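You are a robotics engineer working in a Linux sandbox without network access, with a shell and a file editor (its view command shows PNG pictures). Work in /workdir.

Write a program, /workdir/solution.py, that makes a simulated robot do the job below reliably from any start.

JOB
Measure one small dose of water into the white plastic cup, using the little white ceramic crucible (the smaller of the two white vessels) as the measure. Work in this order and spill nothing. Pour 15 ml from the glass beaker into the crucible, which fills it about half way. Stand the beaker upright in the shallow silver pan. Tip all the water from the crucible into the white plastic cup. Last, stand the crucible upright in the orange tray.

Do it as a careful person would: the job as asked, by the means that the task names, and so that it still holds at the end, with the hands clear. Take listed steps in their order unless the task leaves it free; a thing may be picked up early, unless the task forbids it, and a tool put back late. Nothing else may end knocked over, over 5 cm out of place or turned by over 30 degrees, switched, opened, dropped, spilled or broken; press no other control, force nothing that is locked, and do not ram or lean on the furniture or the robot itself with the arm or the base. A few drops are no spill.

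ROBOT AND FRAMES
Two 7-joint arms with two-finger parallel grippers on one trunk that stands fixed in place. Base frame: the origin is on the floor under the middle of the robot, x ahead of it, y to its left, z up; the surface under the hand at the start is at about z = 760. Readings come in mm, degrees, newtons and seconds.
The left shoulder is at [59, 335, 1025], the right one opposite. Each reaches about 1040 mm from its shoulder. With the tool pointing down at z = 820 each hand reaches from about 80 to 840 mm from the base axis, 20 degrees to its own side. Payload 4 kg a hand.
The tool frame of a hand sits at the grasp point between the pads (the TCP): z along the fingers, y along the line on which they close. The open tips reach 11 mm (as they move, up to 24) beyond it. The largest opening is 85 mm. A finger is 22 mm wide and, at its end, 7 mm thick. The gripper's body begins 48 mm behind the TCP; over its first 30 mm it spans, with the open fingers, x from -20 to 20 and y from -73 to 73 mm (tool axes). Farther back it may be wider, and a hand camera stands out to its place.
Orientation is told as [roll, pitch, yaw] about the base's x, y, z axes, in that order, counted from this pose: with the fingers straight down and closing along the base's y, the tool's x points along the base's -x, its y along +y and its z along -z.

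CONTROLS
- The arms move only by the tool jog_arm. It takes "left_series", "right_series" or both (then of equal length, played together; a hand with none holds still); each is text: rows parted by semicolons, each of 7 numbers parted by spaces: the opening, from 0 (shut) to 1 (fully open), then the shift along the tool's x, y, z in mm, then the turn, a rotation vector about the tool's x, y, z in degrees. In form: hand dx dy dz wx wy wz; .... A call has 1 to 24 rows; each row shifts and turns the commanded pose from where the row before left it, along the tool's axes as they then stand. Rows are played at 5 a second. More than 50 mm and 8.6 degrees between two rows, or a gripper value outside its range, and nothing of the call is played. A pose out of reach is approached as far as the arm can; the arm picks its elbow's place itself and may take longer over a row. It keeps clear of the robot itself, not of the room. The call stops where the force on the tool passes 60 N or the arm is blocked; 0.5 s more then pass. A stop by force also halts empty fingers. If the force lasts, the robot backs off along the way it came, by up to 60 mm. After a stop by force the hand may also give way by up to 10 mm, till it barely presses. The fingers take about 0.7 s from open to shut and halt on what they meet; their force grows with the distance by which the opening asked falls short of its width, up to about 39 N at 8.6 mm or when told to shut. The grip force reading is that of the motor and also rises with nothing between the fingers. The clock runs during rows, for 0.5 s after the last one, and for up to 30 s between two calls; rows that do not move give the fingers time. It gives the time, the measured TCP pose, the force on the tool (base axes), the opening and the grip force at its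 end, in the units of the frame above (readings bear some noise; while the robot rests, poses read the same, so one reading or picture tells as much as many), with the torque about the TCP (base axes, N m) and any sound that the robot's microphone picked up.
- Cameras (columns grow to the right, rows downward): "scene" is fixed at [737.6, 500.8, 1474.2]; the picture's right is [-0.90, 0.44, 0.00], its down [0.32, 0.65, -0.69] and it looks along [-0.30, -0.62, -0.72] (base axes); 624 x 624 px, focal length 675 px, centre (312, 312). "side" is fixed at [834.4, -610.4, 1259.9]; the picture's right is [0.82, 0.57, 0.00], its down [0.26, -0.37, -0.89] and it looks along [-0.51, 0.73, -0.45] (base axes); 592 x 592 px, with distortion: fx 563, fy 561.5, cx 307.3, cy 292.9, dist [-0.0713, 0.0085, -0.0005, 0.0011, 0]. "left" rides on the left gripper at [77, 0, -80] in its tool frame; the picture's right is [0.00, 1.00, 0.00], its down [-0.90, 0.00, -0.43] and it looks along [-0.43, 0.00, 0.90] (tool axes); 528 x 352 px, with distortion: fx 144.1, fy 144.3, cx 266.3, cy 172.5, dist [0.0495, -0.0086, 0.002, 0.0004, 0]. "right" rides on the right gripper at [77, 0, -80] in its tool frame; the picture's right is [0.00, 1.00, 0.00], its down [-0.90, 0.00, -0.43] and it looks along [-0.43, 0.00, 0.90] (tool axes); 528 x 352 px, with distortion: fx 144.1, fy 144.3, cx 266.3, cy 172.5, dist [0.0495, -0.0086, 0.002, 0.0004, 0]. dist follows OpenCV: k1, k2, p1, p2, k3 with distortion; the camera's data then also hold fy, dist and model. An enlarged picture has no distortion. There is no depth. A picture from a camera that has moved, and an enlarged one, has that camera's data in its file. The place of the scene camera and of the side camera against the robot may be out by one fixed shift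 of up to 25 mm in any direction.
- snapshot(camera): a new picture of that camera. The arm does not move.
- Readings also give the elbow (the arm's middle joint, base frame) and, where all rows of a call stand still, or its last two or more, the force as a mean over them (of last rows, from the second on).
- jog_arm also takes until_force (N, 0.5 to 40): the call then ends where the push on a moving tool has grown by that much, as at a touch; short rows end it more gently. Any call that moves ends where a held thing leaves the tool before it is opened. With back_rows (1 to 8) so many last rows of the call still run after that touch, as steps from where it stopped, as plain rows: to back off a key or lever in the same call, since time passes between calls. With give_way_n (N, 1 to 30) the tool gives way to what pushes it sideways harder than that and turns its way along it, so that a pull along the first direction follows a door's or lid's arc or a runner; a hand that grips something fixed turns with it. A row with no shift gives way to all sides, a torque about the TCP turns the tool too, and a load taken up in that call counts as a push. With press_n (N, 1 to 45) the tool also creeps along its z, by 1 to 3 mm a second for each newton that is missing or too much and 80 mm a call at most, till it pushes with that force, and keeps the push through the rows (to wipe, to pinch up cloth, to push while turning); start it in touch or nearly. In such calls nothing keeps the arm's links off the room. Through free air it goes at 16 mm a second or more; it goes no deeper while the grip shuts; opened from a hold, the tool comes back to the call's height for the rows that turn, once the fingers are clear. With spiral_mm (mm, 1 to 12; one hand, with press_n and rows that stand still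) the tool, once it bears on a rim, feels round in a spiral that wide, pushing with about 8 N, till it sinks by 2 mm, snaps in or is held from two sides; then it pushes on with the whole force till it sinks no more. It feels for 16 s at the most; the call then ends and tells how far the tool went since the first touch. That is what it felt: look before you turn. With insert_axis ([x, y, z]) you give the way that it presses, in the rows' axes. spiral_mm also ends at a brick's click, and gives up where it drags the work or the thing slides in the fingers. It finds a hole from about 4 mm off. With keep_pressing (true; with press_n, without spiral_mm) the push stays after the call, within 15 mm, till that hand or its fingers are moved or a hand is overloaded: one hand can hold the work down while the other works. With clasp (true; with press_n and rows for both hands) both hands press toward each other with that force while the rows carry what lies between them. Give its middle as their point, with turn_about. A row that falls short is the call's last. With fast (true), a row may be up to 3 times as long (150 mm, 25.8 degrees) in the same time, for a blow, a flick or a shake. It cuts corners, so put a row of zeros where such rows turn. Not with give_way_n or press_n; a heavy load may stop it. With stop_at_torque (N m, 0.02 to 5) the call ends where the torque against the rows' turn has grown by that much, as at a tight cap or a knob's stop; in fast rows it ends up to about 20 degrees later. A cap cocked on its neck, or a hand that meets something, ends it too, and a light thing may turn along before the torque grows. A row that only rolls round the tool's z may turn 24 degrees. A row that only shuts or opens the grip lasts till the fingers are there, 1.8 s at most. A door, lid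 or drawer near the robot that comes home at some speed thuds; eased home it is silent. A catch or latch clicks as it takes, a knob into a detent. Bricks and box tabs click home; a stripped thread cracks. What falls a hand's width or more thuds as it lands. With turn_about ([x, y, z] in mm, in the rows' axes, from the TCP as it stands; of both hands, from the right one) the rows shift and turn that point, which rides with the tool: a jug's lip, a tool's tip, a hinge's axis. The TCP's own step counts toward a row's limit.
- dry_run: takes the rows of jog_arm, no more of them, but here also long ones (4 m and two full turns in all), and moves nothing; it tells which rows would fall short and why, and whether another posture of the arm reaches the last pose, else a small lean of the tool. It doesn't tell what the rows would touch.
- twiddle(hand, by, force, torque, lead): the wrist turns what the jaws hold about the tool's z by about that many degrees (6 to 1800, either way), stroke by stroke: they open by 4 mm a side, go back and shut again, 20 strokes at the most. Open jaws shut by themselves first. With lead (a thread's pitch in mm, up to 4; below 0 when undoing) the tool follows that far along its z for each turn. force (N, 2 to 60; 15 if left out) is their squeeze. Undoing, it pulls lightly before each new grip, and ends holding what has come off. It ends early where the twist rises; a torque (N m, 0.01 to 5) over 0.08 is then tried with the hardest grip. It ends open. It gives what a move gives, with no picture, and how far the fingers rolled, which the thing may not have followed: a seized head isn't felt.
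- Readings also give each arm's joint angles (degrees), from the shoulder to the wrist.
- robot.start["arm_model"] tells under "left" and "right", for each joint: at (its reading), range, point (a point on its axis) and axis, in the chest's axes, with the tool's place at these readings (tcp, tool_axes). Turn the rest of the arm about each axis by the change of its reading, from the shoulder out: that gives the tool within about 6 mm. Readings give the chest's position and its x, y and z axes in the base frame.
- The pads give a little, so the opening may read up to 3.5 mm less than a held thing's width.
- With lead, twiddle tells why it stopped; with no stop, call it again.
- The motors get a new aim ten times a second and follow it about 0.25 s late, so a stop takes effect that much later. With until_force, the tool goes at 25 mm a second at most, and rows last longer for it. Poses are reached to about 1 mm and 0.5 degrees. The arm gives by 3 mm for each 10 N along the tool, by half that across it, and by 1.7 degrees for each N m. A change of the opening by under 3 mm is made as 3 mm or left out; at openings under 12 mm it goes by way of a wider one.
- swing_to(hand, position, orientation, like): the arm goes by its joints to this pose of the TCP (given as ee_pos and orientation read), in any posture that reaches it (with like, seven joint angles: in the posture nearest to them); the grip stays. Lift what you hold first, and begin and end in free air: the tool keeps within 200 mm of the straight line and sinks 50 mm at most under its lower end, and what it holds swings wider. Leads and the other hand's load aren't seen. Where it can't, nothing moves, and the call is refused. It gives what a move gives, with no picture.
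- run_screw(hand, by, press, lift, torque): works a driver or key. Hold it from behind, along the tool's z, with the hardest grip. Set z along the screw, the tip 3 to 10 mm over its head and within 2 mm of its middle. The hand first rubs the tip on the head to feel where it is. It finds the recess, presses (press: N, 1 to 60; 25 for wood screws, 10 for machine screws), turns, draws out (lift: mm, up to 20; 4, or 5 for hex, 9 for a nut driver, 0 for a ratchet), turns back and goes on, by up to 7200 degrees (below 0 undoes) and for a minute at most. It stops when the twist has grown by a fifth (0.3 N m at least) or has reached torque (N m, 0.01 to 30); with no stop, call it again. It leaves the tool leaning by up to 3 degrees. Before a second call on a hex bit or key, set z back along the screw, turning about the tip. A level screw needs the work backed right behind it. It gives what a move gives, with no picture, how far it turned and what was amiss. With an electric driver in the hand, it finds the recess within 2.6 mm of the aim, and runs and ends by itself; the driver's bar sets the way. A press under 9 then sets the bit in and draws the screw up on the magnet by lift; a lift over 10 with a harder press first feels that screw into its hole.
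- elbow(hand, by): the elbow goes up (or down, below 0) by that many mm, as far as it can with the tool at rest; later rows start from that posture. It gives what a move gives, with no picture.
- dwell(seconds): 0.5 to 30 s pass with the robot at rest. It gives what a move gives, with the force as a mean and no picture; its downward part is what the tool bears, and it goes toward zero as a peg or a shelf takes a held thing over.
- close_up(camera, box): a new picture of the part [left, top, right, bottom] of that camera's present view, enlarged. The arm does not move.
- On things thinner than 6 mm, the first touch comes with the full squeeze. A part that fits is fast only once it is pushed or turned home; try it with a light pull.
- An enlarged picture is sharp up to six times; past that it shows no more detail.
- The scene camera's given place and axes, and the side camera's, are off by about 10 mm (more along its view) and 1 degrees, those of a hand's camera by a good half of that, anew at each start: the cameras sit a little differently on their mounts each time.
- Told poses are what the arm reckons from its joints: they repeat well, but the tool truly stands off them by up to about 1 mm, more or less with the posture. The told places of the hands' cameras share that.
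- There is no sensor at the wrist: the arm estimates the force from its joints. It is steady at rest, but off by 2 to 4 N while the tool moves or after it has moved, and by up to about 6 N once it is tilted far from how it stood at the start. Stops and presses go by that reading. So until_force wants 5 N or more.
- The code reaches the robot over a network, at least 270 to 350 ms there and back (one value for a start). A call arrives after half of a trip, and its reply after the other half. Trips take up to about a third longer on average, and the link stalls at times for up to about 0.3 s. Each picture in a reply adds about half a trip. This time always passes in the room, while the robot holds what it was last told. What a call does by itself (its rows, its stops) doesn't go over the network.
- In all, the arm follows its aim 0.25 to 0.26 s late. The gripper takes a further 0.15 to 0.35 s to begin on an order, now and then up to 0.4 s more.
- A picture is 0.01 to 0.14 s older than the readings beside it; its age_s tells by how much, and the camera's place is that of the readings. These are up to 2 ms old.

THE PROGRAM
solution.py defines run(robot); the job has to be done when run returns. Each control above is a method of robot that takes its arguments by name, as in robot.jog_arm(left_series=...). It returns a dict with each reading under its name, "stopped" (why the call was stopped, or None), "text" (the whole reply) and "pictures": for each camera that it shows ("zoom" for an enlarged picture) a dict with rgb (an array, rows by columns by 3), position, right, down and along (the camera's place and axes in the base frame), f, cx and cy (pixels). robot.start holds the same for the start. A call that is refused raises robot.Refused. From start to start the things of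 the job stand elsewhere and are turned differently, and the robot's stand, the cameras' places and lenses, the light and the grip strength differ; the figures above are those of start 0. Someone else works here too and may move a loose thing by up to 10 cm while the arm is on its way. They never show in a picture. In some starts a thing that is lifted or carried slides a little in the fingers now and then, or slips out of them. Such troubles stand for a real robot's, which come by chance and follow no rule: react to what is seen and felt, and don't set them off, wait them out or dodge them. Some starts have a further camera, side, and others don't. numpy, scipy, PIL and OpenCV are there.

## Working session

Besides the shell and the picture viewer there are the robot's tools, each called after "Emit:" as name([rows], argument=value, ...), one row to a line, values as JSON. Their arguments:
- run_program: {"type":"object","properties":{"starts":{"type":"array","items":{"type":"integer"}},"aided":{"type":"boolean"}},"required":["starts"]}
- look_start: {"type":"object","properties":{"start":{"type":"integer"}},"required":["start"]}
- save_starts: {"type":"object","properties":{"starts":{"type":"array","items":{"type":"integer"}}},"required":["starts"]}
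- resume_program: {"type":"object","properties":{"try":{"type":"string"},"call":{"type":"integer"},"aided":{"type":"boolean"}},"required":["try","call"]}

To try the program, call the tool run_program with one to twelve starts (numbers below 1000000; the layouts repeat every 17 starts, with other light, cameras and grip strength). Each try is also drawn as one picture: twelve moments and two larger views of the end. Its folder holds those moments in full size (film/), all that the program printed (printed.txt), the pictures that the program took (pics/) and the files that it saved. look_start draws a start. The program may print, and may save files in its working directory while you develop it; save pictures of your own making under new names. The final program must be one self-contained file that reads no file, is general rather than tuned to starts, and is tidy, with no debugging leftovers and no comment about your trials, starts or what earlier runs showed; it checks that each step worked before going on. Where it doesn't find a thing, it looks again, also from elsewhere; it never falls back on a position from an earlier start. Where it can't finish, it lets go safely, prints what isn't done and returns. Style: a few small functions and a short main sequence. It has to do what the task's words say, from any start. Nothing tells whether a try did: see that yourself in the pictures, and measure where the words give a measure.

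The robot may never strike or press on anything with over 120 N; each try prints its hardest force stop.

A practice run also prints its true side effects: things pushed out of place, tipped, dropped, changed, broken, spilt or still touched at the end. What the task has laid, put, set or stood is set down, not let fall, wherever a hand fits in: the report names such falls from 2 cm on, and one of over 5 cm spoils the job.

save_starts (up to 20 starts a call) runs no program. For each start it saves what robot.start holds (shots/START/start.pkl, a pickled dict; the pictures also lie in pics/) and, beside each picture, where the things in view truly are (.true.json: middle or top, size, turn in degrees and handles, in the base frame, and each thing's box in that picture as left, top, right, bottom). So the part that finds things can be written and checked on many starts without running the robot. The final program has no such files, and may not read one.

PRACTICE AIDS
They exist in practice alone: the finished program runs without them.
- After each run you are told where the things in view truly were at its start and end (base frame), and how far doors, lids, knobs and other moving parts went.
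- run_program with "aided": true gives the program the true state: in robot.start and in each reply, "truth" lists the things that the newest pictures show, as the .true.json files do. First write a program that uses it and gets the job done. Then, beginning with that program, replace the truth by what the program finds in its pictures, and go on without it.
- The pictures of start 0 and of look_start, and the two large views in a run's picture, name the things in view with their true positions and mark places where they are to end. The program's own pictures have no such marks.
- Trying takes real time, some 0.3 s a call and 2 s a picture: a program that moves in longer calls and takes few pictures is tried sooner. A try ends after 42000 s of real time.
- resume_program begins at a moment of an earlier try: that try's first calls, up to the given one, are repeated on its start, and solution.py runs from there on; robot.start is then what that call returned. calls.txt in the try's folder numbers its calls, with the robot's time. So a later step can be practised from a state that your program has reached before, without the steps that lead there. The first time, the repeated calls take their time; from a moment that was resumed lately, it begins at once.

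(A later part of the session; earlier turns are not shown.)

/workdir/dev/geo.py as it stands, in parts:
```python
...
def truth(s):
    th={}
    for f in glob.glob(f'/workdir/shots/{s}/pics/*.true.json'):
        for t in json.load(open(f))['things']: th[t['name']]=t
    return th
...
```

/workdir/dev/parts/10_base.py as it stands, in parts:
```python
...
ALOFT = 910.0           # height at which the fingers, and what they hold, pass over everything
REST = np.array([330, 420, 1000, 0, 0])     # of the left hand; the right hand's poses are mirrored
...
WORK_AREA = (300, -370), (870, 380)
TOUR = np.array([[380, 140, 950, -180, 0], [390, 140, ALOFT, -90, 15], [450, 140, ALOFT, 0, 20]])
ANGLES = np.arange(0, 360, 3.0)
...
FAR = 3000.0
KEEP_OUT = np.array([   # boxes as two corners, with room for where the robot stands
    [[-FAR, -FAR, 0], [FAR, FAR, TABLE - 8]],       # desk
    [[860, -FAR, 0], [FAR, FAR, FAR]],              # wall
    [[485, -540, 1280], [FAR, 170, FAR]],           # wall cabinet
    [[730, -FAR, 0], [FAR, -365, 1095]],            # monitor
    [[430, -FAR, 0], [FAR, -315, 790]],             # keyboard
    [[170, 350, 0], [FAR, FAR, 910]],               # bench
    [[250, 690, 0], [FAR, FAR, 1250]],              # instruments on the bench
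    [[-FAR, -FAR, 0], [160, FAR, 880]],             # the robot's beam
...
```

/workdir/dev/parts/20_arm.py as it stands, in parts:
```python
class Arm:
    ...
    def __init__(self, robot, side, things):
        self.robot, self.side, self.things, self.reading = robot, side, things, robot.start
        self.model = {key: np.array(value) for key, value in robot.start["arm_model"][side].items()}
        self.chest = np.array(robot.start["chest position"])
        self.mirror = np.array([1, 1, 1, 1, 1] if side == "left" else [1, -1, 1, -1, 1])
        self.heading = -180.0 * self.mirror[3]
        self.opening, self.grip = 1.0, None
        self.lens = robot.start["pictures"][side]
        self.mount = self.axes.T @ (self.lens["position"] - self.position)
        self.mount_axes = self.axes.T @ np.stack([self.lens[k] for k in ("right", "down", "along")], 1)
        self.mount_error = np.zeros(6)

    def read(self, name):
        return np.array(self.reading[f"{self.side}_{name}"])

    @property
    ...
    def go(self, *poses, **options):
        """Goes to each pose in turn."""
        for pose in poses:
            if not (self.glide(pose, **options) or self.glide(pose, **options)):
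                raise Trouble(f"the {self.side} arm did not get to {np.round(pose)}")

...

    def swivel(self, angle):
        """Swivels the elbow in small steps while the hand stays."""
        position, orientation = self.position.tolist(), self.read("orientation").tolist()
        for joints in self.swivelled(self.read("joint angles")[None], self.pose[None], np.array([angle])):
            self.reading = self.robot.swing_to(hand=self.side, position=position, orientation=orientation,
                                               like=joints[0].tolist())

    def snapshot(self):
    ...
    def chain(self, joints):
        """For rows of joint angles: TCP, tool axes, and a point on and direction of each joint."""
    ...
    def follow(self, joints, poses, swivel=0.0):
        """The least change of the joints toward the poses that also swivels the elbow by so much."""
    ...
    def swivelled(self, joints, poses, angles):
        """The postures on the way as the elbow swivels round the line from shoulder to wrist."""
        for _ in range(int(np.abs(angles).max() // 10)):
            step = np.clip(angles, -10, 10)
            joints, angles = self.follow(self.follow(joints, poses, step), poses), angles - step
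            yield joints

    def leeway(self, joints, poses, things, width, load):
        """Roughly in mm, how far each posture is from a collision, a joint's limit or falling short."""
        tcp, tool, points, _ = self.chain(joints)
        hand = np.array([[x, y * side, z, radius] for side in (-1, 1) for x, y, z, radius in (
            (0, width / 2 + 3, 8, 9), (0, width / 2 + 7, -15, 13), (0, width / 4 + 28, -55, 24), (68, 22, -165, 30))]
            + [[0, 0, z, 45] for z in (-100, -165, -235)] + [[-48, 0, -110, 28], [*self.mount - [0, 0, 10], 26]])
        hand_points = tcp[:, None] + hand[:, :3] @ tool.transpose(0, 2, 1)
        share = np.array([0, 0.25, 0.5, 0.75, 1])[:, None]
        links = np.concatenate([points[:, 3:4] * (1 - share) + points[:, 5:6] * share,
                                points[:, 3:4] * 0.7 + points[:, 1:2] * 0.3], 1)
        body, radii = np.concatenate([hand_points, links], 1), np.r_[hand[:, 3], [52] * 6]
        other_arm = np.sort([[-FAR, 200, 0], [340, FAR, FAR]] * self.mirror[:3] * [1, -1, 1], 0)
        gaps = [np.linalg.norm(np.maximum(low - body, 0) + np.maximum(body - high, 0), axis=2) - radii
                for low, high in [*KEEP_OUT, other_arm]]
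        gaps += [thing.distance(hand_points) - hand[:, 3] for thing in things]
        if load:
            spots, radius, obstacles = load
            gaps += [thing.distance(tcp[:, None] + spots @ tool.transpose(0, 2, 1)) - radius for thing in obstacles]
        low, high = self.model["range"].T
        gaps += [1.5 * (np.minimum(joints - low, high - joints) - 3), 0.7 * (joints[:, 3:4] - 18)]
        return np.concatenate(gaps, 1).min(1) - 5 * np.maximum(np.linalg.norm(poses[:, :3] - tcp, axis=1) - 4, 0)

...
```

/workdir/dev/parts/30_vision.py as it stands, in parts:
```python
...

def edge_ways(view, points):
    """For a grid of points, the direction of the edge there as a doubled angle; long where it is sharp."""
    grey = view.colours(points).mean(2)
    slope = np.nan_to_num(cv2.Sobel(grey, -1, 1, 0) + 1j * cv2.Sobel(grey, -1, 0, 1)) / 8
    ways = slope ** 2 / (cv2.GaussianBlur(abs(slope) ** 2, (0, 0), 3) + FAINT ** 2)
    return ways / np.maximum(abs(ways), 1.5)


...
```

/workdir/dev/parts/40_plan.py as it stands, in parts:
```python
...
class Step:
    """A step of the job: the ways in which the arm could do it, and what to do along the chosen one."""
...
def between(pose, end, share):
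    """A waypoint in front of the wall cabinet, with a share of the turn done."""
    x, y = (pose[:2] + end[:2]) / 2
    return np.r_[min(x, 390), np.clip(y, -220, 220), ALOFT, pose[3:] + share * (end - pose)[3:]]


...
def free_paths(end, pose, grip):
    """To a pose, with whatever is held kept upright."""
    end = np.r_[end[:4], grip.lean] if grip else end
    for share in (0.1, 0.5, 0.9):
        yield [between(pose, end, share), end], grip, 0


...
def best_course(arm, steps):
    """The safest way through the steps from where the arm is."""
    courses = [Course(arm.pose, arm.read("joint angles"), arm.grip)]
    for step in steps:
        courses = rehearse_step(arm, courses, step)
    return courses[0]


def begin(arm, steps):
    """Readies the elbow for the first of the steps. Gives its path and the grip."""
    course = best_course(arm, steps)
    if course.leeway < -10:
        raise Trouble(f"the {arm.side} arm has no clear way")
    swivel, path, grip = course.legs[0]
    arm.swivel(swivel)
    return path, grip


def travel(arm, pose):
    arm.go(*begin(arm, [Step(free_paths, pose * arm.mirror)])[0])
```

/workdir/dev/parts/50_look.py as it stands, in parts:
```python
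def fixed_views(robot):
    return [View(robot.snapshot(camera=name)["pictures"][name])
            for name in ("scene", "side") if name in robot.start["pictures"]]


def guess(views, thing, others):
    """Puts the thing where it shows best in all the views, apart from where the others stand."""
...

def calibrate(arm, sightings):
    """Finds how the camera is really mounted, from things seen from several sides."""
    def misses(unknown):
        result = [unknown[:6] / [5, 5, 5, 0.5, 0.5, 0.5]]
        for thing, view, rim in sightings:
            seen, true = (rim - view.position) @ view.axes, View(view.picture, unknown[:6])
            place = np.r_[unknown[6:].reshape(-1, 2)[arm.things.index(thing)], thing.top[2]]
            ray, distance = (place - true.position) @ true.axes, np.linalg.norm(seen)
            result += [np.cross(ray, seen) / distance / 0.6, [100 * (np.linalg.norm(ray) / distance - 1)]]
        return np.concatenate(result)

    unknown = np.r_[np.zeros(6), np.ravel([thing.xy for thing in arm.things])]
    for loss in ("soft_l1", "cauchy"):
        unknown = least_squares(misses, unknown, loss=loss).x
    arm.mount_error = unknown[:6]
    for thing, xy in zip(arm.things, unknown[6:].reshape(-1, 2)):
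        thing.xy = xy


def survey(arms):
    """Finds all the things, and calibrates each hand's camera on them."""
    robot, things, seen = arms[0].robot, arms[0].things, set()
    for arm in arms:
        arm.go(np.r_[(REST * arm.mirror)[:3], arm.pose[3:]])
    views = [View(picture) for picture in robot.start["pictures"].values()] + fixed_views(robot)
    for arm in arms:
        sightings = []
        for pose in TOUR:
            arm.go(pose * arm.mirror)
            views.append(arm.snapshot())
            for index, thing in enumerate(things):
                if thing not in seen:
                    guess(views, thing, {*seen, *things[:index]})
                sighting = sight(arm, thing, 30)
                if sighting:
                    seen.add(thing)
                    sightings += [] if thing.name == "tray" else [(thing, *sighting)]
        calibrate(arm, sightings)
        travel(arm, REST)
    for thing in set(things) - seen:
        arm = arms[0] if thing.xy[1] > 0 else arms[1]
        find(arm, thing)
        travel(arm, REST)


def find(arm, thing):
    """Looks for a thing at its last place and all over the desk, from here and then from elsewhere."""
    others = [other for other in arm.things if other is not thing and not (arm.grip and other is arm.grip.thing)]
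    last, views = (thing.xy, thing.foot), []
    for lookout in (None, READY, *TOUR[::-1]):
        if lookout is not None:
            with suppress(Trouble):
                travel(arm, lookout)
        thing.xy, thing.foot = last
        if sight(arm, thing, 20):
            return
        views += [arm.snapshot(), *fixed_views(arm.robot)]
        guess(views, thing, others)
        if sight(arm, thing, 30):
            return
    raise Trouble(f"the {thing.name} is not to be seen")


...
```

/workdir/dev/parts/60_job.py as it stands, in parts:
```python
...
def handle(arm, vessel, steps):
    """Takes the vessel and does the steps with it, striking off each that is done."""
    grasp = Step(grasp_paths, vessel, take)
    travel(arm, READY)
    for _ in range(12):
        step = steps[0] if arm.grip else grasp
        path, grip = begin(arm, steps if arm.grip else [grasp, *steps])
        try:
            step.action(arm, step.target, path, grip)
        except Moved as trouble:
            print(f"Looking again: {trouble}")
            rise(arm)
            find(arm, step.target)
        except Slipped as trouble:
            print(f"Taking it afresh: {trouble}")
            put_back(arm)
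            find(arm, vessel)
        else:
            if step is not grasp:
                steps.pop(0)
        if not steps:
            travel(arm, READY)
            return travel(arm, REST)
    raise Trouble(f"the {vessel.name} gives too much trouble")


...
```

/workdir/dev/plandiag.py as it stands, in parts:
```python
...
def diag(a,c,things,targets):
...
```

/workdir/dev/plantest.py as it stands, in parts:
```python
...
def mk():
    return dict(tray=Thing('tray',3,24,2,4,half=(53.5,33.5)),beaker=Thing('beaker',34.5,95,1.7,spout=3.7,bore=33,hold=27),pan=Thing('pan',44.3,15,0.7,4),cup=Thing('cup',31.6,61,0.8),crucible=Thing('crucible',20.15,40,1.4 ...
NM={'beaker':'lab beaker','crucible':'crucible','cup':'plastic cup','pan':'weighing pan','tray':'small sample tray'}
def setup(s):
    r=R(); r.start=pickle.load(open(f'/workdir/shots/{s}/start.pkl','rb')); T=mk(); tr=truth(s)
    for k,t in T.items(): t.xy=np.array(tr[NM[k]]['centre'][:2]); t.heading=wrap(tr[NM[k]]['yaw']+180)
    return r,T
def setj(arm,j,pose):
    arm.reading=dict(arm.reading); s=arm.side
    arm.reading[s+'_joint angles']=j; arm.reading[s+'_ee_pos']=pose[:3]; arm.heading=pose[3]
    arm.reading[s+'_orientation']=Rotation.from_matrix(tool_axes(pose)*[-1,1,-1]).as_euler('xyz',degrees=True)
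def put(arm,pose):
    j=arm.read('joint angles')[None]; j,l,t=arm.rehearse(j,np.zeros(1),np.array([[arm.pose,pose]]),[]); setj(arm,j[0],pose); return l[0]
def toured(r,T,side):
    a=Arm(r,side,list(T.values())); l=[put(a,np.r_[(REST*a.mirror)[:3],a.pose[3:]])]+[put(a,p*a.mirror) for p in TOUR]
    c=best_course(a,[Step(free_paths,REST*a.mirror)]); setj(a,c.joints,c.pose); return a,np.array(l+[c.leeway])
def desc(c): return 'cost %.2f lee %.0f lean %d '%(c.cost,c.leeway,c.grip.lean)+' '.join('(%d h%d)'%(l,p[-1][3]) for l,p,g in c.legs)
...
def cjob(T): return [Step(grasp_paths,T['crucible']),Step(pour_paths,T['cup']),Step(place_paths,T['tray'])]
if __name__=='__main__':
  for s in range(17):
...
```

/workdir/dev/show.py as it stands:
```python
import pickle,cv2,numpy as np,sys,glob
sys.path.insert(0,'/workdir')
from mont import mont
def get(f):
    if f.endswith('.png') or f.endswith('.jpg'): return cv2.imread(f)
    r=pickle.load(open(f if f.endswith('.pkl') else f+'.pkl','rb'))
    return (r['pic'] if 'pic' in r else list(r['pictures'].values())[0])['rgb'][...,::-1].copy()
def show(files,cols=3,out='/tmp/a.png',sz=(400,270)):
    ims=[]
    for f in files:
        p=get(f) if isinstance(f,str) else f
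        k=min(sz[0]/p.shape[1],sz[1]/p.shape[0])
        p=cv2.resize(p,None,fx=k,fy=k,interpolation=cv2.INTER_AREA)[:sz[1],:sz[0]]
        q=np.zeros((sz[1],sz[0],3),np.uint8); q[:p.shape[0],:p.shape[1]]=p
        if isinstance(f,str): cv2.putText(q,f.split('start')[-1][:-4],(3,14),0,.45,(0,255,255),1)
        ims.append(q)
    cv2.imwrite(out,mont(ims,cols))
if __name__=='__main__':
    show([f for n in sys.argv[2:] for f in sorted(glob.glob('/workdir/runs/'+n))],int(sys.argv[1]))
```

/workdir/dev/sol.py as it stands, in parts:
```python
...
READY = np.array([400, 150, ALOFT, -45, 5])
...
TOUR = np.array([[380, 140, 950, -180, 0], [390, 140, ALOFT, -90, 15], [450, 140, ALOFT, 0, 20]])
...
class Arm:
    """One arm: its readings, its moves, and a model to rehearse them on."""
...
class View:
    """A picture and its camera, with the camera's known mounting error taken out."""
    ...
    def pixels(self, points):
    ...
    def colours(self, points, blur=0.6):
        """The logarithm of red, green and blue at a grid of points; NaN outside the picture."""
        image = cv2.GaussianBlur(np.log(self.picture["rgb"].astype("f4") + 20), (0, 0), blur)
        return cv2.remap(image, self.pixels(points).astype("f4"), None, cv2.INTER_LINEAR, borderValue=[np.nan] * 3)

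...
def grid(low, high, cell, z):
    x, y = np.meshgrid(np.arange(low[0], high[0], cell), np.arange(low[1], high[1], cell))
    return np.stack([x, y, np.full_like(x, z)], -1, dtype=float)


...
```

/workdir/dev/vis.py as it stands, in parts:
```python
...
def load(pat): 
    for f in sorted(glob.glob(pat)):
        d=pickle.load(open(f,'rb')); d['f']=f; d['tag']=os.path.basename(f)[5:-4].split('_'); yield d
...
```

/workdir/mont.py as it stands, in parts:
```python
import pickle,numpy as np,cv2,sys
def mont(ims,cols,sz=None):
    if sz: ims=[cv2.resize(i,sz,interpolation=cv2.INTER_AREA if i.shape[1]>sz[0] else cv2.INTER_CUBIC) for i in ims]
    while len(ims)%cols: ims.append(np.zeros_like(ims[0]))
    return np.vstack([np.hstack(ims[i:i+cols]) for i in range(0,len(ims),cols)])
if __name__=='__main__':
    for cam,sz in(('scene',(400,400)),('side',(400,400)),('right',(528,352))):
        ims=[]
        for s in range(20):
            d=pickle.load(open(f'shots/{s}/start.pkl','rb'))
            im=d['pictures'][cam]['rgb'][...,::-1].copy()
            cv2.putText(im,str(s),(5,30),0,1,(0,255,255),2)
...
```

```bash
cd /workdir/dev; cat > diag.py <<'EOF'
from plantest import *
import inspect,textwrap,sol
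src=textwrap.dedent(inspect.getsource(Arm.leeway)); src=src[:src.index('    return np.concatenate(gaps')]+'''    names=['desk','wall','cab','mon','kbd','bench','instr','beam','mast','other']+[t.name for t in things]+(['L'+t.name for t in load[2]] if load else [])+['jlim','elbow']
    g=[(x.min(),n+str(x.argmin())) for x,n in zip(gaps,names)]+[(20-5*np.linalg.norm(poses[:, :3] - tcp),'short') if np.linalg.norm(poses[:, :3] - tcp)>4 else (99,'')]
    return min(g)'''
ns=dict(sol.__dict__); exec(src,ns); why=ns['leeway']
def explain(arm,legs,targets,thr=8):
    j=arm.read('joint angles')[None]; pose=arm.pose; held=arm.grip; out=[]
    for k,((sw,path,grip),tg) in enumerate(zip(legs,targets)):
        v=grip and grip.thing; others=[t for t in arm.things if t is not v]; load=None
        if held: load=(np.array([grip.rim-np.linspace(.2,.85,3)[:,None]*v.height*grip.up]),v.radius+4,[t for t in others if t is not tg])
        for j in arm.swivelled(j,pose[None],np.array([sw],float)): pass
        for i,p in enumerate(path):
            n=int(np.max(abs(p-pose)/[45,45,25,18,10]))+1; w=(99,'')
            for s in np.arange(1,n+1)/n:
                q=(pose+(p-pose)*s)[None]; j=arm.follow(arm.follow(j,q),q); w=min(w,why(arm,j,q,others,v.gape if v else 85,load))
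            if w[0]<thr: out.append('%d.%d %s %.0f'%(k,i,w[1],w[0]))
            pose=p
        held=grip
    return '; '.join(out)
if __name__=='__main__':
  for s in (4,6,7,9,11):
    r,T=setup(s); T['beaker'].depths=[45]; print(s,*[(k,t.xy) for k,t in T.items()])
    for side in('left','right'):
        a=Arm(r,side,list(T.values())); print('  ',side,a.pose,a.read('joint angles'),explain(a,[(0,[p*a.mirror for p in [np.array([350,300,1080,-180,0.]),*TOUR]],None)],[None]))
    (L,l1),(Rt,l2)=toured(r,T,'left'),toured(r,T,'right'); T['beaker'].xy=T['pan'].xy; T['crucible'].depths=[12]
    for a in (L,Rt)[:1+(s==4)]:
        st=[Step(free_paths,READY*a.mirror)]+cjob(T); c=best_course(a,st); print('  ',desc(c),explain(a,c.legs,[x.target for x in st],3))
EOF
python3 diag.py; python3 -c "
import pickle;print(pickle.load(open('/workdir/shots/0/start.pkl','rb'))['arm_model']['left']['range'])"
```

```text
4 ('tray', array([389., 117.])) ('beaker', array([596., -82.])) ('pan', array([ 597., -211.])) ('cup', array([482., 252.])) ('crucible', array([541., 134.]))
   left [ 390.  244. 1141. -180.   -0.] [129. -31.  74.  87.  30. 101. 129.] 0.3 jlim0 -47
   right [ 444. -120. 1126.  180.    0.] [ 10.  19. -28.  70.   9.  92. 144.] 0.0 jlim6 -5; 0.1 jlim6 4
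   cost 14.24 lee -23 lean 45 (0 h-45) (0 h-115) (-20 h-130) (20 h-145) 2.0 bench13 -9; 2.1 jlim5 -12; 2.2 jlim5 -0; 2.3 bench11 -15; 2.4 bench11 -5; 2.7 jlim0 -23; 2.8 bench11 -15; 2.9 bench11 2
   cost 193.16 lee -327 lean 35 (0 h45) (40 h115) (0 h-35) (0 h-20) 2.1 other2 -24; 2.2 short -90; 2.3 short -297; 2.4 other16 -47; 2.5 elbow0 -8; 2.6 short -82; 2.7 short -671; 2.8 short -268; 2.9 short -398; 3.0 other16 -52; 3.1 other17 -52; 3.2 other17 -52; 3.3 other17 -30; 3.4 other17 -44; 3.5 other17 -44
6 ('tray', array([617., -18.])) ('beaker', array([391.,   9.])) ('pan', array([ 657., -168.])) ('cup', array([628., 268.])) ('crucible', array([381., -86.]))
   left [ 441.  132. 1122. -180.   -0.] [  3.  20. -37.  73.  12.  92. 142.] 0.0 jlim6 -6; 0.1 jlim6 4
   right [ 401. -225. 1144.  180.   -0.] [-35.  15. -69.  81.  14.  93. 148.] 0.0 jlim6 -13
   cost 3.61 lee -2 lean 35 (0 h-45) (0 h-75) (0 h-90) (0 h-105) 2.1 bench1 1; 2.3 bench8 -2; 2.8 bench8 -2
7 ('tray', array([672., 128.])) ('beaker', array([ 436., -189.])) ('pan', array([ 568., -215.])) ('cup', array([469., 277.])) ('crucible', array([530., -98.]))
   left [ 428.  168. 1058. -180.   -0.] [ -3.  16. -36.  88.  10.  78. 147.] 0.0 jlim6 -6; 0.1 jlim6 4
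   right [ 428. -168. 1119.  180.   -0.] [ -4.  16. -38.  78.  10.  89. 147.] 0.0 jlim6 -6; 0.1 jlim6 4
   cost 6.09 lee -7 lean 35 (0 h-45) (0 h-55) (-20 h-100) (0 h-55) 2.0 short -148; 2.1 jlim5 -7; 2.3 bench6 -5; 2.4 bench6 -1; 2.8 bench6 -5; 2.9 bench6 1
9 ('tray', array([792., 128.])) ('beaker', array([ 485., -241.])) ('pan', array([692., -53.])) ('cup', array([690., 252.])) ('crucible', array([459., -98.]))
   left [ 359.  112. 1152. -180.    0.] [ 27.   8. -10.  78.   1.  94. 143.] 0.0 jlim6 -3; 0.1 jlim6 4
   right [ 416. -196. 1114.  180.   -0.] [-18.  14. -50.  83.  11.  88. 148.] 0.0 jlim6 -7; 0.1 jlim6 4
   cost 1.94 lee 1 lean 35 (0 h-45) (0 h-95) (0 h-95) (0 h40) 2.3 bench11 1; 2.8 bench11 1
11 ('tray', array([692., 130.])) ('beaker', array([436.,  27.])) ('pan', array([ 652., -200.])) ('cup', array([534., 300.])) ('crucible', array([580., 193.]))
   left [ 475.  264. 1058. -180.   -0.] [ -8.  17. -23.  85.   7.  79. 164.] 0.0 jlim6 -5; 0.1 jlim6 4
   right [ 449.  -96. 1102.  180.   -0.] [ 16.  21. -23.  72.   8.  89. 142.] 0.0 jlim6 -5; 0.1 jlim6 4
   cost 13.17 lee -20 lean 35 (0 h-45) (0 h25) (20 h-185) (0 h-80) 2.1 short -36; 2.2 bench0 -9; 2.3 bench6 -12; 2.4 bench6 -12; 2.5 bench6 -15; 2.6 short -25; 2.7 bench6 -20; 2.8 short -832; 2.9 bench6 -4
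[[-175.0, 175.0], [-126.0, 126.0], [-175.0, 175.0], [2.0, 145.0], [-175.0, 175.0], [-117.0, 117.0], [-175.0, 175.0]]
```

```bash
cd /workdir/dev; cat > bench.py <<'EOF'
from plantest import *
from show import show
ims=[]
for s in (4,6,7,9,11,15):
    r,T=setup(s); p=r.start['pictures']['left']; v=View(p); im=cv2.resize(p['rgb'][...,::-1],None,fx=2,fy=2)
    for y,col in((350,(0,0,255)),(400,(0,255,0)),(450,(255,0,0))):
        for u in v.pixels(np.array([[x,y,900.] for x in range(200,900,25)])): cv2.circle(im,tuple((u*2).astype(int)),2,col,-1)
    cv2.putText(im,str(s),(10,40),0,1.2,(0,255,255),2); ims.append(im)
show(ims,3,sz=(528,352))
for s in range(17):
    r,T=setup(s); tr=truth(s); P=np.array([t.xy for t in T.values()]); print(s,P.min(0),P.max(0),tr.get('bench cloth',{}).get('centre'))
EOF
python3 bench.py
```

```text
0 [ 431. -208.] [690. 214.] [363.0, 618.0, 901.0]
1 [ 416. -220.] [700. 166.] None
2 [ 488. -203.] [721. 239.] None
3 [ 476. -182.] [771. 167.] None
4 [ 389. -211.] [597. 252.] [363.0, 618.0, 901.0]
5 [ 507. -266.] [790. 191.] None
6 [ 381. -168.] [657. 268.] None
7 [ 436. -215.] [672. 277.] None
8 [ 393. -225.] [611. 296.] None
9 [ 459. -241.] [792. 252.] None
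10 [ 425. -175.] [757. 226.] None
11 [ 436. -200.] [692. 300.] [363.0, 618.0, 901.0]
12 [ 432. -196.] [686. 147.] None
13 [ 410. -166.] [607.  96.] None
14 [ 390. -175.] [595. 171.] None
15 [ 490. -253.] [764. 240.] None
16 [ 422. -222.] [737. 110.] None
```

View /tmp/a.png

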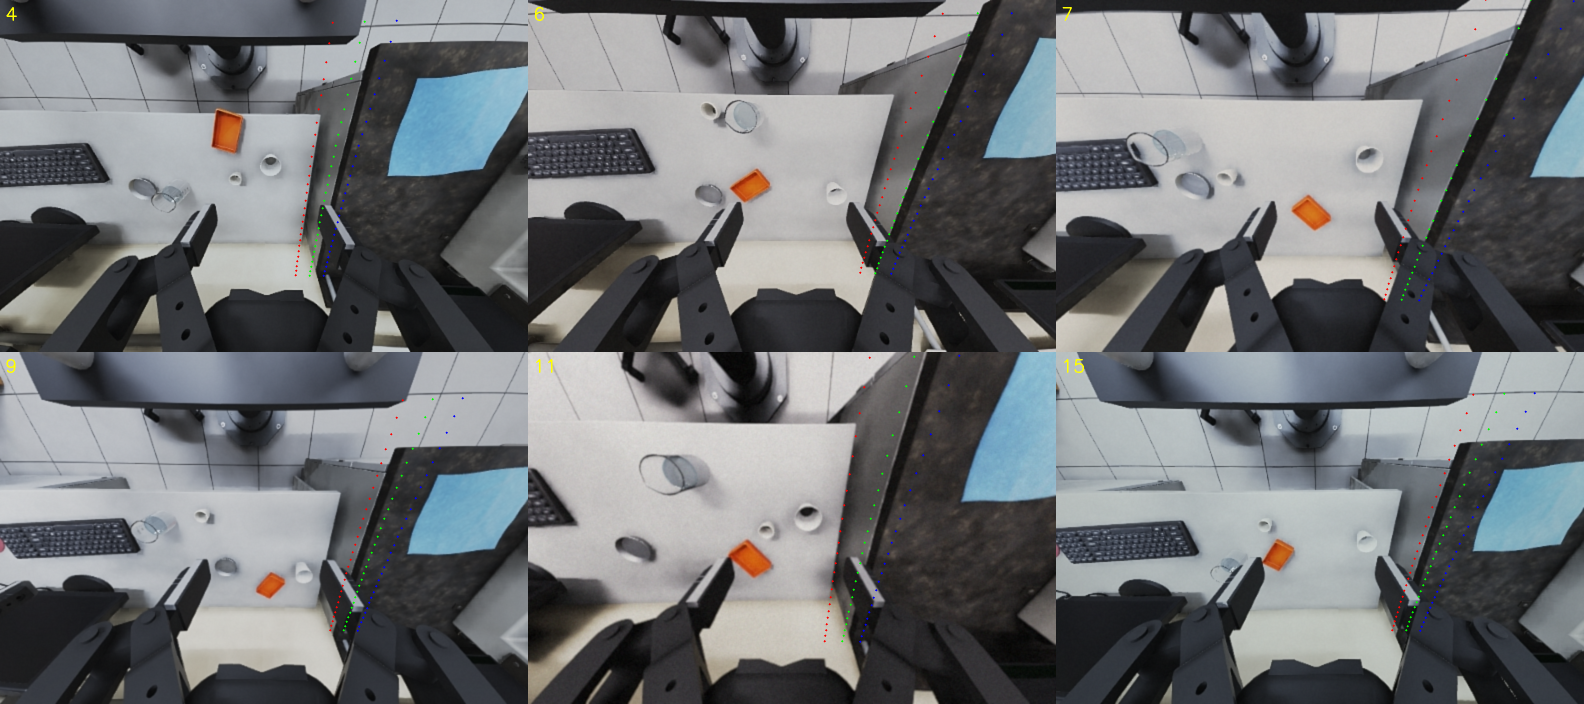

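```bash
cd /workdir/dev; cat > bench.py <<'EOF'
from plantest import *
import glob
for s in sorted(int(f.split('/')[-1]) for f in glob.glob('/workdir/shots/*')):
    r,T=setup(s); v=View(r.start['pictures']['left']); pts=grid((330,330),(470,460),2,900); g=np.median(v.colours(pts).mean(2),1); d=g[:-4]-g[4:]; i=np.nanargmax(d)
    print(s%17,'%.0f %.2f/%.2f'%(pts[i+2,0,1],d[i],np.nanmax(np.where(abs(np.arange(len(d))-i)>6,d,0))),end=' | ')
EOF
python3 bench.py
```

```text
0 418 1.06/0.90 | 1 406 1.08/0.14 | 2 408 1.03/0.03 | 3 402 1.02/0.37 | 4 418 0.99/0.98 | 5 348 1.13/0.14 | 6 402 1.06/0.04 | 7 400 1.08/0.04 | 8 410 0.83/0.02 | 9 366 1.05/0.05 | 10 406 1.10/0.11 | 11 414 1.09/0.97 | 12 418 0.98/0.93 | 13 410 1.01/0.03 | 14 410 1.03/0.04 | 15 358 1.06/0.12 | 16 398 0.93/0.03 | 0 410 1.05/0.86 | 1 412 0.93/0.87 | 2 404 1.07/0.64 | 3 412 1.04/0.01 | 4 408 1.11/0.83 | 5 364 1.05/0.05 | 6 414 1.01/0.94 | 7 400 1.02/0.05 | 8 404 1.04/0.06 | 9 360 1.10/0.09 | 10 416 1.04/1.01 | 11 404 0.98/0.76 | 12 408 1.01/0.19 | 13 400 1.02/0.04 | 14 396 0.99/0.05 | 15 362 1.12/0.06 | 16 402 1.08/0.04 | 1 414 1.08/0.68 | 2 408 0.94/0.66 | 3 398 1.09/0.05 | 4 418 1.03/0.94 | 5 356 1.03/0.13 | 6 410 1.04/0.04 | 
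```

```bash
cd /workdir; python3 - <<'EOF'
def sub(p,a,b):
    s=open(p).read(); assert a in s,(p,a); open(p,'w').write(s.replace(a,b))
sub('dev/parts/10_base.py',"    [[170, 350, 0], [FAR, FAR, 910]],               # bench\n","")
sub('dev/parts/10_base.py',"[[380, 140, 950, -180, 0], [390, 140, ALOFT, -90, 15], [450, 140, ALOFT, 0, 20]]","[[450, 140, ALOFT, 0, 20], [390, 140, ALOFT, -85, 15], [380, 140, 950, -165, 0]]")
sub('dev/parts/20_arm.py','''        self.mount_error = np.zeros(6)
''','''        self.mount_error = np.zeros(6)
        bench = [[170, bench_edge(View(robot.start["pictures"]["left"])), 0], [FAR, FAR, 905]]
        other_arm = np.sort([[-FAR, -200, 0], [340, -FAR, FAR]] * self.mirror[:3], 0)
        self.keep_out = np.array([*KEEP_OUT, bench, other_arm])
''')
sub('dev/parts/20_arm.py','''        other_arm = np.sort([[-FAR, 200, 0], [340, FAR, FAR]] * self.mirror[:3] * [1, -1, 1], 0)
''','')
sub('dev/parts/20_arm.py','in [*KEEP_OUT, other_arm]]','in self.keep_out]')
sub('dev/parts/30_vision.py','def edge_ways(','''def bench_edge(view):
    """The y at which the dark bench on the left begins."""
    points = grid((330, 330), (470, 430), 2, 900)
    grey = np.nan_to_num(np.median(view.colours(points).mean(2), 1))
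    return points[np.argmax(grey[:-4] - grey[4:]) + 2, 0, 1]


def edge_ways(''')
sub('dev/parts/50_look.py','''    for arm in arms:
        arm.go(np.r_[(REST * arm.mirror)[:3], arm.pose[3:]])
    views = [View(picture) for picture in robot.start["pictures"].values()] + fixed_views(robot)
    for arm in arms:
        sightings = []
        for pose in TOUR:
            arm.go(pose * arm.mirror)
''','''    views = [View(picture) for picture in robot.start["pictures"].values()]
    for index, thing in enumerate(things):
        guess(views, thing, things[:index])
    travel(arms[1], REST)
    views += fixed_views(robot)
    for arm, tour in zip(arms, (TOUR[::-1], TOUR)):
        sightings = []
        for pose in tour:
            travel(arm, pose)
''')
sub('dev/parts/50_look.py','*TOUR[::-1])','*TOUR)')
sub('dev/parts/40_plan.py','''    end = np.r_[end[:4], grip.lean] if grip else end
    for share in (0.1, 0.5, 0.9):
        yield [between(pose, end, share), end], grip, 0''','''    end = np.r_[end[:4], grip.lean] if grip else end
    for share in (0.1, 0.5, 0.9):
        yield [between(pose, end, share), end], grip, abs(share - 0.5) / 100''')
sub('dev/plantest.py',"l=[put(a,np.r_[(REST*a.mirror)[:3],a.pose[3:]])]+[put(a,p*a.mirror) for p in TOUR]\n    c=best_course(a,[Step(free_paths,REST*a.mirror)]); setj(a,c.joints,c.pose); return a,np.array(l+[c.leeway])",
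"l=[]\n    for p in ([*TOUR[::-1],REST] if side=='left' else [REST,*TOUR,REST]):\n        c=best_course(a,[Step(free_paths,p*a.mirror)]); setj(a,c.joints,c.pose); l+=['%.0f(%d)'%(c.leeway,c.legs[0][0])]\n    return a,' '.join(l)")
sub('dev/diag.py',"'kbd','bench','instr','beam','mast','other'","'kbd','instr','beam','mast','bench','other'")
EOF
sh dev/build.sh; cd dev; python3 plantest.py
```

```text
0 37(-20) 37(0) 29(0) 33(0) 12(0) 34(0) 30(0) 43(0) 31(0) | bL 14 bR cost 1.30 lee 15 lean 0 (0 h45) (-20 h190) (-20 h-50) (-20 h-95) | cL cost 1.24 lee 13 lean 45 (0 h-45) (0 h-95) (0 h-110) (0 h40) cR -507 19s
1 19(0) 36(0) 28(0) 32(0) 20(0) 34(0) 30(0) 43(0) 32(0) | bL 1 bR cost 1.61 lee 8 lean 0 (0 h45) (0 h200) (20 h170) (0 h170) | cL cost 1.14 lee 14 lean 45 (0 h-45) (-20 h65) (0 h80) (20 h-55) cR -52 18s
2 5(0) 36(0) 28(0) 32(0) 16(0) 34(0) 30(0) 43(0) 32(0) | bL -1039 bR cost 172.51 lee -257 lean 10 (0 h45) (0 h8) (-20 h-97) (0 h53) | cL cost 1.20 lee 15 lean 35 (0 h-45) (-20 h-75) (0 h-150) (0 h-120) cR 8 12s
3 19(0) 37(0) 29(0) 33(0) 27(0) 34(0) 30(0) 43(0) 32(0) | bL 5 bR cost 0.88 lee 23 lean 40 (0 h45) (-20 h-92) (0 h58) (0 h58) | cL cost 1.16 lee 14 lean 45 (0 h-45) (-40 h5) (-20 h65) (20 h20) cR 13 20s
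4 24(0) 26(-20) 21(-40) 29(0) -5(-40) 31(40) 27(0) 40(0) 30(20) | bL -35 bR cost 1.17 lee 10 lean 40 (0 h45) (0 h5) (0 h125) (0 h95) | cL cost 14.59 lee -23 lean 55 (0 h-45) (40 h-115) (0 h-130) (0 h-145) cR -390 16s
5 0(0) 36(0) 28(0) 24(0) -31(-70) 13(70) 27(0) 40(0) 30(20) | bL -238 bR cost 1.16 lee 12 lean 30 (0 h45) (40 h4) (20 h4) (0 h34) | cL cost 1.16 lee 14 lean 45 (0 h-45) (-40 h5) (-20 h65) (0 h50) cR 7 15s
6 -2(40) 33(0) 27(-20) 31(0) 33(0) 34(0) 30(0) 44(0) 32(0) | bL 18 bR cost 0.91 lee 16 lean 20 (0 h45) (0 h-81) (0 h114) (20 h69) | cL cost 1.48 lee 7 lean 35 (0 h-45) (0 h-115) (20 h-115) (0 h-115) cR -532 16s
7 11(0) 36(0) 29(0) 32(0) 10(0) 33(0) 30(0) 43(0) 31(0) | bL 14 bR cost 0.89 lee 16 lean 40 (0 h45) (0 h-61) (20 h-31) (0 h-31) | cL cost 1.39 lee 10 lean 35 (0 h-45) (0 h-55) (-20 h-70) (0 h-55) cR -333 17s
8 33(0) 35(0) 27(0) 31(0) 32(0) 35(0) 30(0) 44(0) 32(0) | bL -358 bR cost 0.48 lee 25 lean 30 (0 h45) (0 h53) (0 h98) (0 h83) | cL cost 1.56 lee 6 lean 45 (0 h-45) (-20 h-75) (0 h-150) (0 h105) cR 10 16s
9 37(0) 35(0) 28(0) 30(0) 21(0) 34(0) 30(0) 43(0) 32(0) | bL -227 bR cost 1.39 lee 11 lean 20 (0 h45) (0 h184) (0 h79) (20 h64) | cL cost 1.56 lee 6 lean 35 (0 h-45) (0 h-95) (0 h-95) (0 h40) cR -580 15s
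10 -21(0) 37(0) 29(0) 33(0) -4(-40) 31(40) 27(0) 40(0) 30(20) | bL 25 bR cost 0.94 lee 19 lean 30 (0 h45) (-20 h-106) (20 h89) (20 h59) | cL cost 1.00 lee 14 lean 45 (0 h-45) (0 h-95) (0 h-95) (0 h-65) cR -438 18s
11 30(-20) 37(0) 29(0) 33(0) -10(-40) 24(40) 26(0) 40(0) 30(20) | bL 9 bR cost 150.07 lee -204 lean 10 (0 h45) (0 h-63) (-20 h162) (0 h-93) | cL cost 1.61 lee 6 lean 35 (0 h-45) (0 h-35) (0 h-110) (0 h-65) cR -478 13s
12 23(0) 36(0) 29(0) 32(0) 14(0) 33(0) 30(0) 43(0) 31(0) | bL 20 bR cost 1.75 lee 9 lean 10 (0 h45) (-40 h-103) (0 h-73) (-20 h-73) | cL cost 1.06 lee 14 lean 45 (0 h-45) (0 h-95) (0 h-110) (0 h-20) cR -2 19s
13 7(0) 36(0) 28(0) 32(0) 27(0) 33(0) 31(20) 41(0) 32(0) | bL 21 bR cost 1.41 lee 9 lean 20 (0 h45) (-20 h199) (0 h79) (0 h34) | cL cost 1.30 lee 10 lean 35 (0 h-45) (-20 h25) (0 h40) (0 h-5) cR -0 21s
14 12(0) 36(0) 28(0) 32(0) 13(0) 34(0) 30(0) 41(0) 32(0) | bL 7 bR cost 0.87 lee 20 lean 20 (0 h45) (0 h192) (0 h102) (20 h102) | cL cost 1.31 lee 8 lean 45 (0 h-45) (0 h-115) (0 h-145) (0 h-40) cR 10 19s
15 37(0) 36(0) 28(0) 26(0) 32(0) 34(0) 30(0) 43(0) 32(0) | bL -1234 bR cost 2.00 lee 9 lean 10 (0 h45) (0 h171) (0 h141) (20 h21) | cL cost 1.64 lee 7 lean 35 (0 h-45) (0 h-55) (0 h-100) (0 h-100) cR -418 11s
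16 36(0) 35(0) 27(0) 31(0) 32(0) 34(0) 30(0) 43(0) 32(0) | bL -969 bR cost 1.53 lee 11 lean 10 (0 h45) (20 h132) (0 h117) (0 h87) | cL cost 1.02 lee 14 lean 45 (0 h-45) (0 h-95) (0 h-110) (0 h-80) cR -20 11s
```

```bash
cd /workdir/dev; cat > d2.py <<'EOF'
from diag import *
for s in (2,4,5,6,10,11,21,22,27,28,38,39):
    r,T=setup(s)
    for side,p in(('left',TOUR[2]),('right',REST)):
        a=Arm(r,side,list(T.values())); c=best_course(a,[Step(free_paths,p*a.mirror)])
        if c.leeway<8: print(s,side,a.pose,a.read('joint angles'),'at start %.0f %s'%why(a,a.read('joint angles')[None],a.pose[None],[],85,None),c.legs[0][0],explain(a,c.legs,[None]))
r,T=setup(4); T['beaker'].depths=[45]
(L,l1),(Rt,l2)=toured(r,T,'left'),toured(r,T,'right'); T['beaker'].xy=T['pan'].xy; T['crucible'].depths=[12]
print(L.read('joint angles'))
for a in (L,):
        st=[Step(free_paths,READY*a.mirror)]+cjob(T); c=best_course(a,st); print('  ',desc(c),explain(a,c.legs,[x.target for x in st],3))
EOF
python3 d2.py
```

```text
2 left [ 433.  155. 1113. -180.    0.] [ -0.  16. -35.  78.  10.  89. 146.] at start 1 cab17 0 0.0 cab17 5
4 right [ 444. -120. 1126.  180.    0.] [ 10.  19. -28.  70.   9.  92. 144.] at start -11 cab17 -40 0.0 cab17 -5
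5 left [ 440.  134. 1088. -180.   -0.] [  6.  18. -30.  80.   9.  84. 144.] at start -6 cab17 0 0.0 cab17 0
5 right [ 472. -268. 1064.  180.   -0.] [-34.  28. -67.  84.  25.  84. 147.] at start -39 cab17 -70 0.0 cab17 -27
6 left [ 441.  132. 1122. -180.   -0.] [  3.  20. -37.  73.  12.  92. 142.] at start -8 cab17 40 0.0 cab17 -2
10 left [ 503.  206. 1053. -180.    0.] [-15.  28. -50.  78.  21.  83. 146.] at start -15 cab17 0 0.0 cab17 -21
10 right [ 443. -122. 1081.  180.   -0.] [  8.  20. -30.  79.  10.  84. 142.] at start -10 cab17 -40 0.0 cab17 -2
11 right [ 449.  -96. 1102.  180.   -0.] [ 16.  21. -23.  72.   8.  89. 142.] at start -17 cab17 -40 0.0 cab17 -9
21 right [ 451.  -89. 1066.  180.   -0.] [ 16.  22. -23.  77.   9.  83. 141.] at start -18 cab17 -40 0.0 cab17 -9
28 right [ 455.  -69. 1098.  180.   -0.] [ 26.  23. -12.  69.   5.  89. 143.] at start -22 cab17 -70 0.0 cab17 -13
39 left [ 434.  153. 1068. -180.    0.] [  2.  17. -31.  85.   9.  80. 146.] at start -1 cab17 0 0.0 cab17 6
[100. -53.  61. 117.  45.  94. -48.]
   cost 14.59 lee -23 lean 55 (0 h-45) (40 h-115) (0 h-130) (0 h-145) 2.1 jlim5 -19; 2.2 short -1; 2.7 jlim0 -22; 2.8 jlim0 -9
```

```bash
cd /workdir/dev; cat > d2.py <<'EOF'
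from diag import *
import glob
lo=[]
for s in sorted(int(f.split('/')[-1]) for f in glob.glob('/workdir/shots/*')):
    r,T=setup(s)
    for side in('left','right'):
        a=Arm(r,side,list(T.values())); j=a.read('joint angles'); p0=a.pose
        l=put(a,np.r_[350,p0[1:3],-165*a.mirror[3],0]); w=why(a,a.read('joint angles')[None],a.pose[None],[],85,None)
        c=best_course(a,[Step(free_paths,REST*a.mirror)])
        if abs(j[0])>50 or j[1]<3 or c.leeway<12 or s<1:
            J=np.linspace(c.joints,[-25,5,-5,105,3,75,-10],20); tcp=a.chain(J)[0]
            print(s,side,p0,j,'first %.0f'%l,w[1],'rest %.0f'%c.leeway,c.legs[0][0],c.joints)
EOF
python3 d2.py
```

```text
0 left [ 407.  214. 1089. -180.   -0.] [-11.  10. -35.  90.   6.  82. 156.] first 34 jlim6 rest 28 0 [-25.   0.  -6. 115.   0.  64.  19.]
0 right [ 425. -174. 1125.  180.    0.] [ -5.  15. -38.  78.   9.  90. 148.] first 38 jlim5 rest 28 0 [-24.   0.  -5. 115.   0.  64.  19.]
4 left [ 390.  244. 1141. -180.   -0.] [129. -31.  74.  87.  30. 101. 129.] first 25 jlim5 rest 25 0 [113.   2. 137. 117.  -1.  64.  24.]
32 right [ 377. -264. 1153.  180.   -0.] [122. -29.  71.  87.  28. 102. 133.] first 22 jlim5 rest 25 0 [115.   1. 139. 117.  -1.  64.  24.]
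33 right [ 430. -332. 1134.  180.   -0.] [-54.  30. -91.  81.  30.  99. 148.] first 27 jlim5 rest 29 -20 [-126.  -26.  -78.  114.  -27.   74.   58.]
```

```bash
cd /workdir; cat > dev/sub.py <<'EOF'
def sub(p,a,b):
    p='/workdir/dev/'+p; s=open(p).read(); assert s.count(a)==1,(p,a,s.count(a)); open(p,'w').write(s.replace(a,b))
EOF
cd dev; python3 - <<'EOF'
from sub import sub
sub('parts/10_base.py',"READY = ","REST_JOINTS = [-25, 0, -5, 115, 0, 64, 19]\nREADY = ")
sub('parts/40_plan.py','''pose * arm.mirror)])[0])
''','''pose * arm.mirror)])[0])


def park(arm):
    """Takes the arm out of the way, and unwinds its joints."""
    travel(arm, REST)
    if np.abs(arm.read("joint angles") - REST_JOINTS).max() > 20:
        arm.swing(REST_JOINTS)
''')
sub('parts/20_arm.py','''    def swivel(self, angle):
        """Swivels the elbow in small steps while the hand stays."""
        position, orientation = self.position.tolist(), self.read("orientation").tolist()
        for joints in self.swivelled(self.read("joint angles")[None], self.pose[None], np.array([angle])):
            self.reading = self.robot.swing_to(hand=self.side, position=position, orientation=orientation,
                                               like=joints[0].tolist())
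''','''    def swing(self, *postures):
        """Goes through these joint angles while the hand stays."""
        position, orientation = self.position.tolist(), self.read("orientation").tolist()
        for joints in postures:
            self.reading = self.robot.swing_to(hand=self.side, position=position, orientation=orientation,
                                               like=np.ravel(joints).tolist())
''')
sub('parts/40_plan.py','arm.swivel(swivel)','arm.swing(*arm.swivelled(arm.read("joint angles")[None], arm.pose[None], np.array([swivel])))')
sub('parts/50_look.py','''    travel(arms[1], REST)
    views += fixed_views(robot)
    for arm, tour in zip(arms, (TOUR[::-1], TOUR)):
        sightings = []
        for pose in tour:
''','''    for arm in arms:
        arm.go(np.r_[350, arm.position[1:], TOUR[-1, 3:]] * [1, 1, 1, arm.mirror[3], 1])
        park(arm)
    views += fixed_views(robot)
    for arm in arms:
        sightings = []
        for pose in TOUR:
''')
sub('parts/50_look.py','''        calibrate(arm, sightings)
        travel(arm, REST)''','''        calibrate(arm, sightings)
        park(arm)''')
sub('parts/50_look.py','''        find(arm, thing)
        travel(arm, REST)''','''        find(arm, thing)
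        park(arm)''')
sub('parts/60_job.py','return travel(arm, REST)','return park(arm)')
sub('plantest.py',"l=[]\n    for p in ([*TOUR[::-1],REST] if side=='left' else [REST,*TOUR,REST]):","l=[]; setj(a,np.array(REST_JOINTS,float),REST*a.mirror*1.)\n    for p in [*TOUR,REST]:")
sub('plantest.py',"    return a,' '.join(l)","    return a,' '.join(l)+str(c.joints)")
EOF
sh build.sh; python3 plantest.py | cut -c1-330 | sed 's/(0 h-*45)//g'
```

```text
0 34(0) 30(0) 43(0) 32(0)[-71.   2. -53. 114.   2.  64.  17.] 34(0) 30(0) 43(0) 32(0)[-71.   2. -53. 114.   2.  64.  17.] | bL 17 bR cost 1.22 lee 11 lean 20  (0 h190) (0 h-20) (0 h-50) | cL cost 1.28 lee 13 lean 45  (0 h-95) (20 h-110) (20 h40) cR -554 20s
1 34(0) 30(0) 43(0) 32(0)[-71.   2. -53. 114.   2.  64.  17.] 34(0) 30(0) 43(0) 32(0)[-71.   2. -53. 114.   2.  64.  17.] | bL 5 bR cost 1.61 lee 8 lean 0  (0 h200) (20 h170) (0 h170) | cL cost 1.35 lee 8 lean 45  (0 h65) (0 h80) (-20 h-25) cR -52 18s
2 34(0) 30(0) 43(0) 32(0)[-71.   2. -53. 114.   2.  64.  17.] 34(0) 30(0) 43(0) 32(0)[-71.   2. -53. 114.   2.  64.  17.] | bL -640 bR cost 171.04 lee -254 lean 10  (0 h8) (-20 h-97) (20 h53) | cL cost 1.19 lee 15 lean 35  (0 h-75) (20 h-150) (0 h-120) cR 8 12s
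3 34(0) 30(0) 43(0) 32(0)[-71.   2. -53. 114.   2.  64.  17.] 34(0) 30(0) 43(0) 32(0)[-71.   2. -53. 114.   2.  64.  17.] | bL 5 bR cost 0.89 lee 23 lean 40  (-20 h-92) (0 h58) (0 h58) | cL cost 1.12 lee 14 lean 45  (-20 h5) (0 h65) (0 h20) cR 12 20s
4 34(0) 30(0) 43(0) 32(0)[-71.   2. -53. 114.   2.  64.  17.] 34(0) 30(0) 43(0) 32(0)[-71.   2. -53. 114.   2.  64.  17.] | bL 18 bR cost 1.19 lee 10 lean 40  (0 h5) (20 h125) (0 h95) | cL cost 1.22 lee 15 lean 35  (0 h-115) (20 h-145) (0 h-115) cR -401 19s
5 24(0) 30(0) 43(0) 32(0)[-77.   3. -59. 114.   3.  64.  16.] 34(0) 30(0) 43(0) 32(0)[-71.   2. -53. 114.   2.  64.  17.] | bL -243 bR cost 1.13 lee 15 lean 30  (20 h4) (-20 h4) (20 h64) | cL cost 1.24 lee 14 lean 45  (-20 h-55) (0 h65) (20 h50) cR 7 17s
6 34(0) 30(0) 43(0) 32(0)[-71.   2. -53. 114.   2.  64.  17.] 34(0) 30(0) 43(0) 32(0)[-71.   2. -53. 114.   2.  64.  17.] | bL 18 bR cost 0.90 lee 16 lean 20  (0 h-81) (0 h114) (20 h69) | cL cost 1.51 lee 9 lean 35  (0 h-95) (20 h-110) (-20 h25) cR -599 18s
7 34(0) 30(0) 43(0) 32(0)[-71.   2. -53. 114.   2.  64.  17.] 34(0) 30(0) 43(0) 32(0)[-71.   2. -53. 114.   2.  64.  17.] | bL 14 bR cost 0.88 lee 17 lean 40  (0 h-61) (20 h-31) (0 h-31) | cL cost 1.37 lee 8 lean 35  (0 h-75) (20 h-135) (0 h-60) cR -532 18s
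8 34(0) 30(0) 43(0) 32(0)[-71.   2. -53. 114.   2.  64.  17.] 34(0) 30(0) 43(0) 32(0)[-71.   2. -53. 114.   2.  64.  17.] | bL -1408 bR cost 0.48 lee 25 lean 30  (0 h53) (0 h98) (0 h98) | cL cost 1.54 lee 6 lean 45  (0 h-135) (20 h-150) (0 h105) cR 10 18s
9 30(0) 30(0) 43(0) 32(0)[-71.   2. -53. 114.   2.  64.  17.] 34(0) 30(0) 43(0) 32(0)[-71.   2. -53. 114.   2.  64.  17.] | bL -280 bR cost 1.36 lee 11 lean 20  (0 h184) (0 h49) (20 h79) | cL cost 1.63 lee 6 lean 35  (0 h-95) (0 h-110) (20 h40) cR -722 17s
10 34(0) 30(0) 43(0) 32(0)[-71.   2. -53. 114.   2.  64.  17.] 34(0) 30(0) 43(0) 32(0)[-71.   2. -53. 114.   2.  64.  17.] | bL 24 bR cost 0.86 lee 20 lean 30  (-40 h-106) (0 h89) (20 h59) | cL cost 1.01 lee 14 lean 45  (0 h-95) (20 h-110) (0 h-65) cR -391 21s
11 34(0) 30(0) 43(0) 32(0)[-71.   2. -53. 114.   2.  64.  17.] 34(0) 30(0) 43(0) 32(0)[-71.   2. -53. 114.   2.  64.  17.] | bL 14 bR cost 246.08 lee -378 lean 10  (0 h-63) (-20 h162) (-20 h297) | cL cost 1.62 lee 6 lean 35  (0 h-35) (-20 h-110) (0 h-65) cR -450 15s
12 34(0) 30(0) 43(0) 32(0)[-71.   2. -53. 114.   2.  64.  17.] 34(0) 30(0) 43(0) 32(0)[-71.   2. -53. 114.   2.  64.  17.] | bL 21 bR cost 1.77 lee 9 lean 10  (-40 h-103) (-20 h-73) (-20 h-73) | cL cost 1.05 lee 14 lean 45  (0 h5) (0 h50) (0 h-10) cR -2 20s
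13 34(0) 30(0) 43(0) 32(0)[-71.   2. -53. 114.   2.  64.  17.] 34(0) 30(0) 41(0) 32(0)[-71.   2. -53. 114.   2.  64.  17.] | bL 20 bR cost 1.25 lee 12 lean 20  (0 h199) (0 h-11) (0 h-11) | cL cost 1.28 lee 10 lean 35  (0 h25) (0 h40) (-20 h-20) cR -0 21s
14 34(0) 30(0) 43(0) 32(0)[-71.   2. -53. 114.   2.  64.  17.] 34(0) 30(0) 41(0) 32(0)[-71.   2. -53. 114.   2.  64.  17.] | bL 7 bR cost 0.85 lee 20 lean 20  (0 h192) (0 h102) (20 h102) | cL cost 1.19 lee 14 lean 35  (0 h-95) (-20 h25) (-20 h-5) cR 10 20s
15 26(0) 30(0) 43(0) 32(0)[-76.   3. -59. 114.   3.  64.  16.] 34(0) 30(0) 43(0) 32(0)[-71.   2. -53. 114.   2.  64.  17.] | bL -1182 bR cost 2.18 lee 7 lean 10  (0 h171) (0 h246) (20 h21) | cL cost 1.55 lee 7 lean 35  (0 h-75) (20 h-105) (0 h-105) cR -410 15s
16 34(0) 30(0) 43(0) 32(0)[-71.   2. -53. 114.   2.  64.  17.] 34(0) 30(0) 43(0) 32(0)[-71.   2. -53. 114.   2.  64.  17.] | bL -956 bR cost 1.52 lee 11 lean 10  (20 h132) (0 h117) (0 h87) | cL cost 1.00 lee 14 lean 45  (0 h-95) (20 h-110) (0 h-80) cR -20 15s
```

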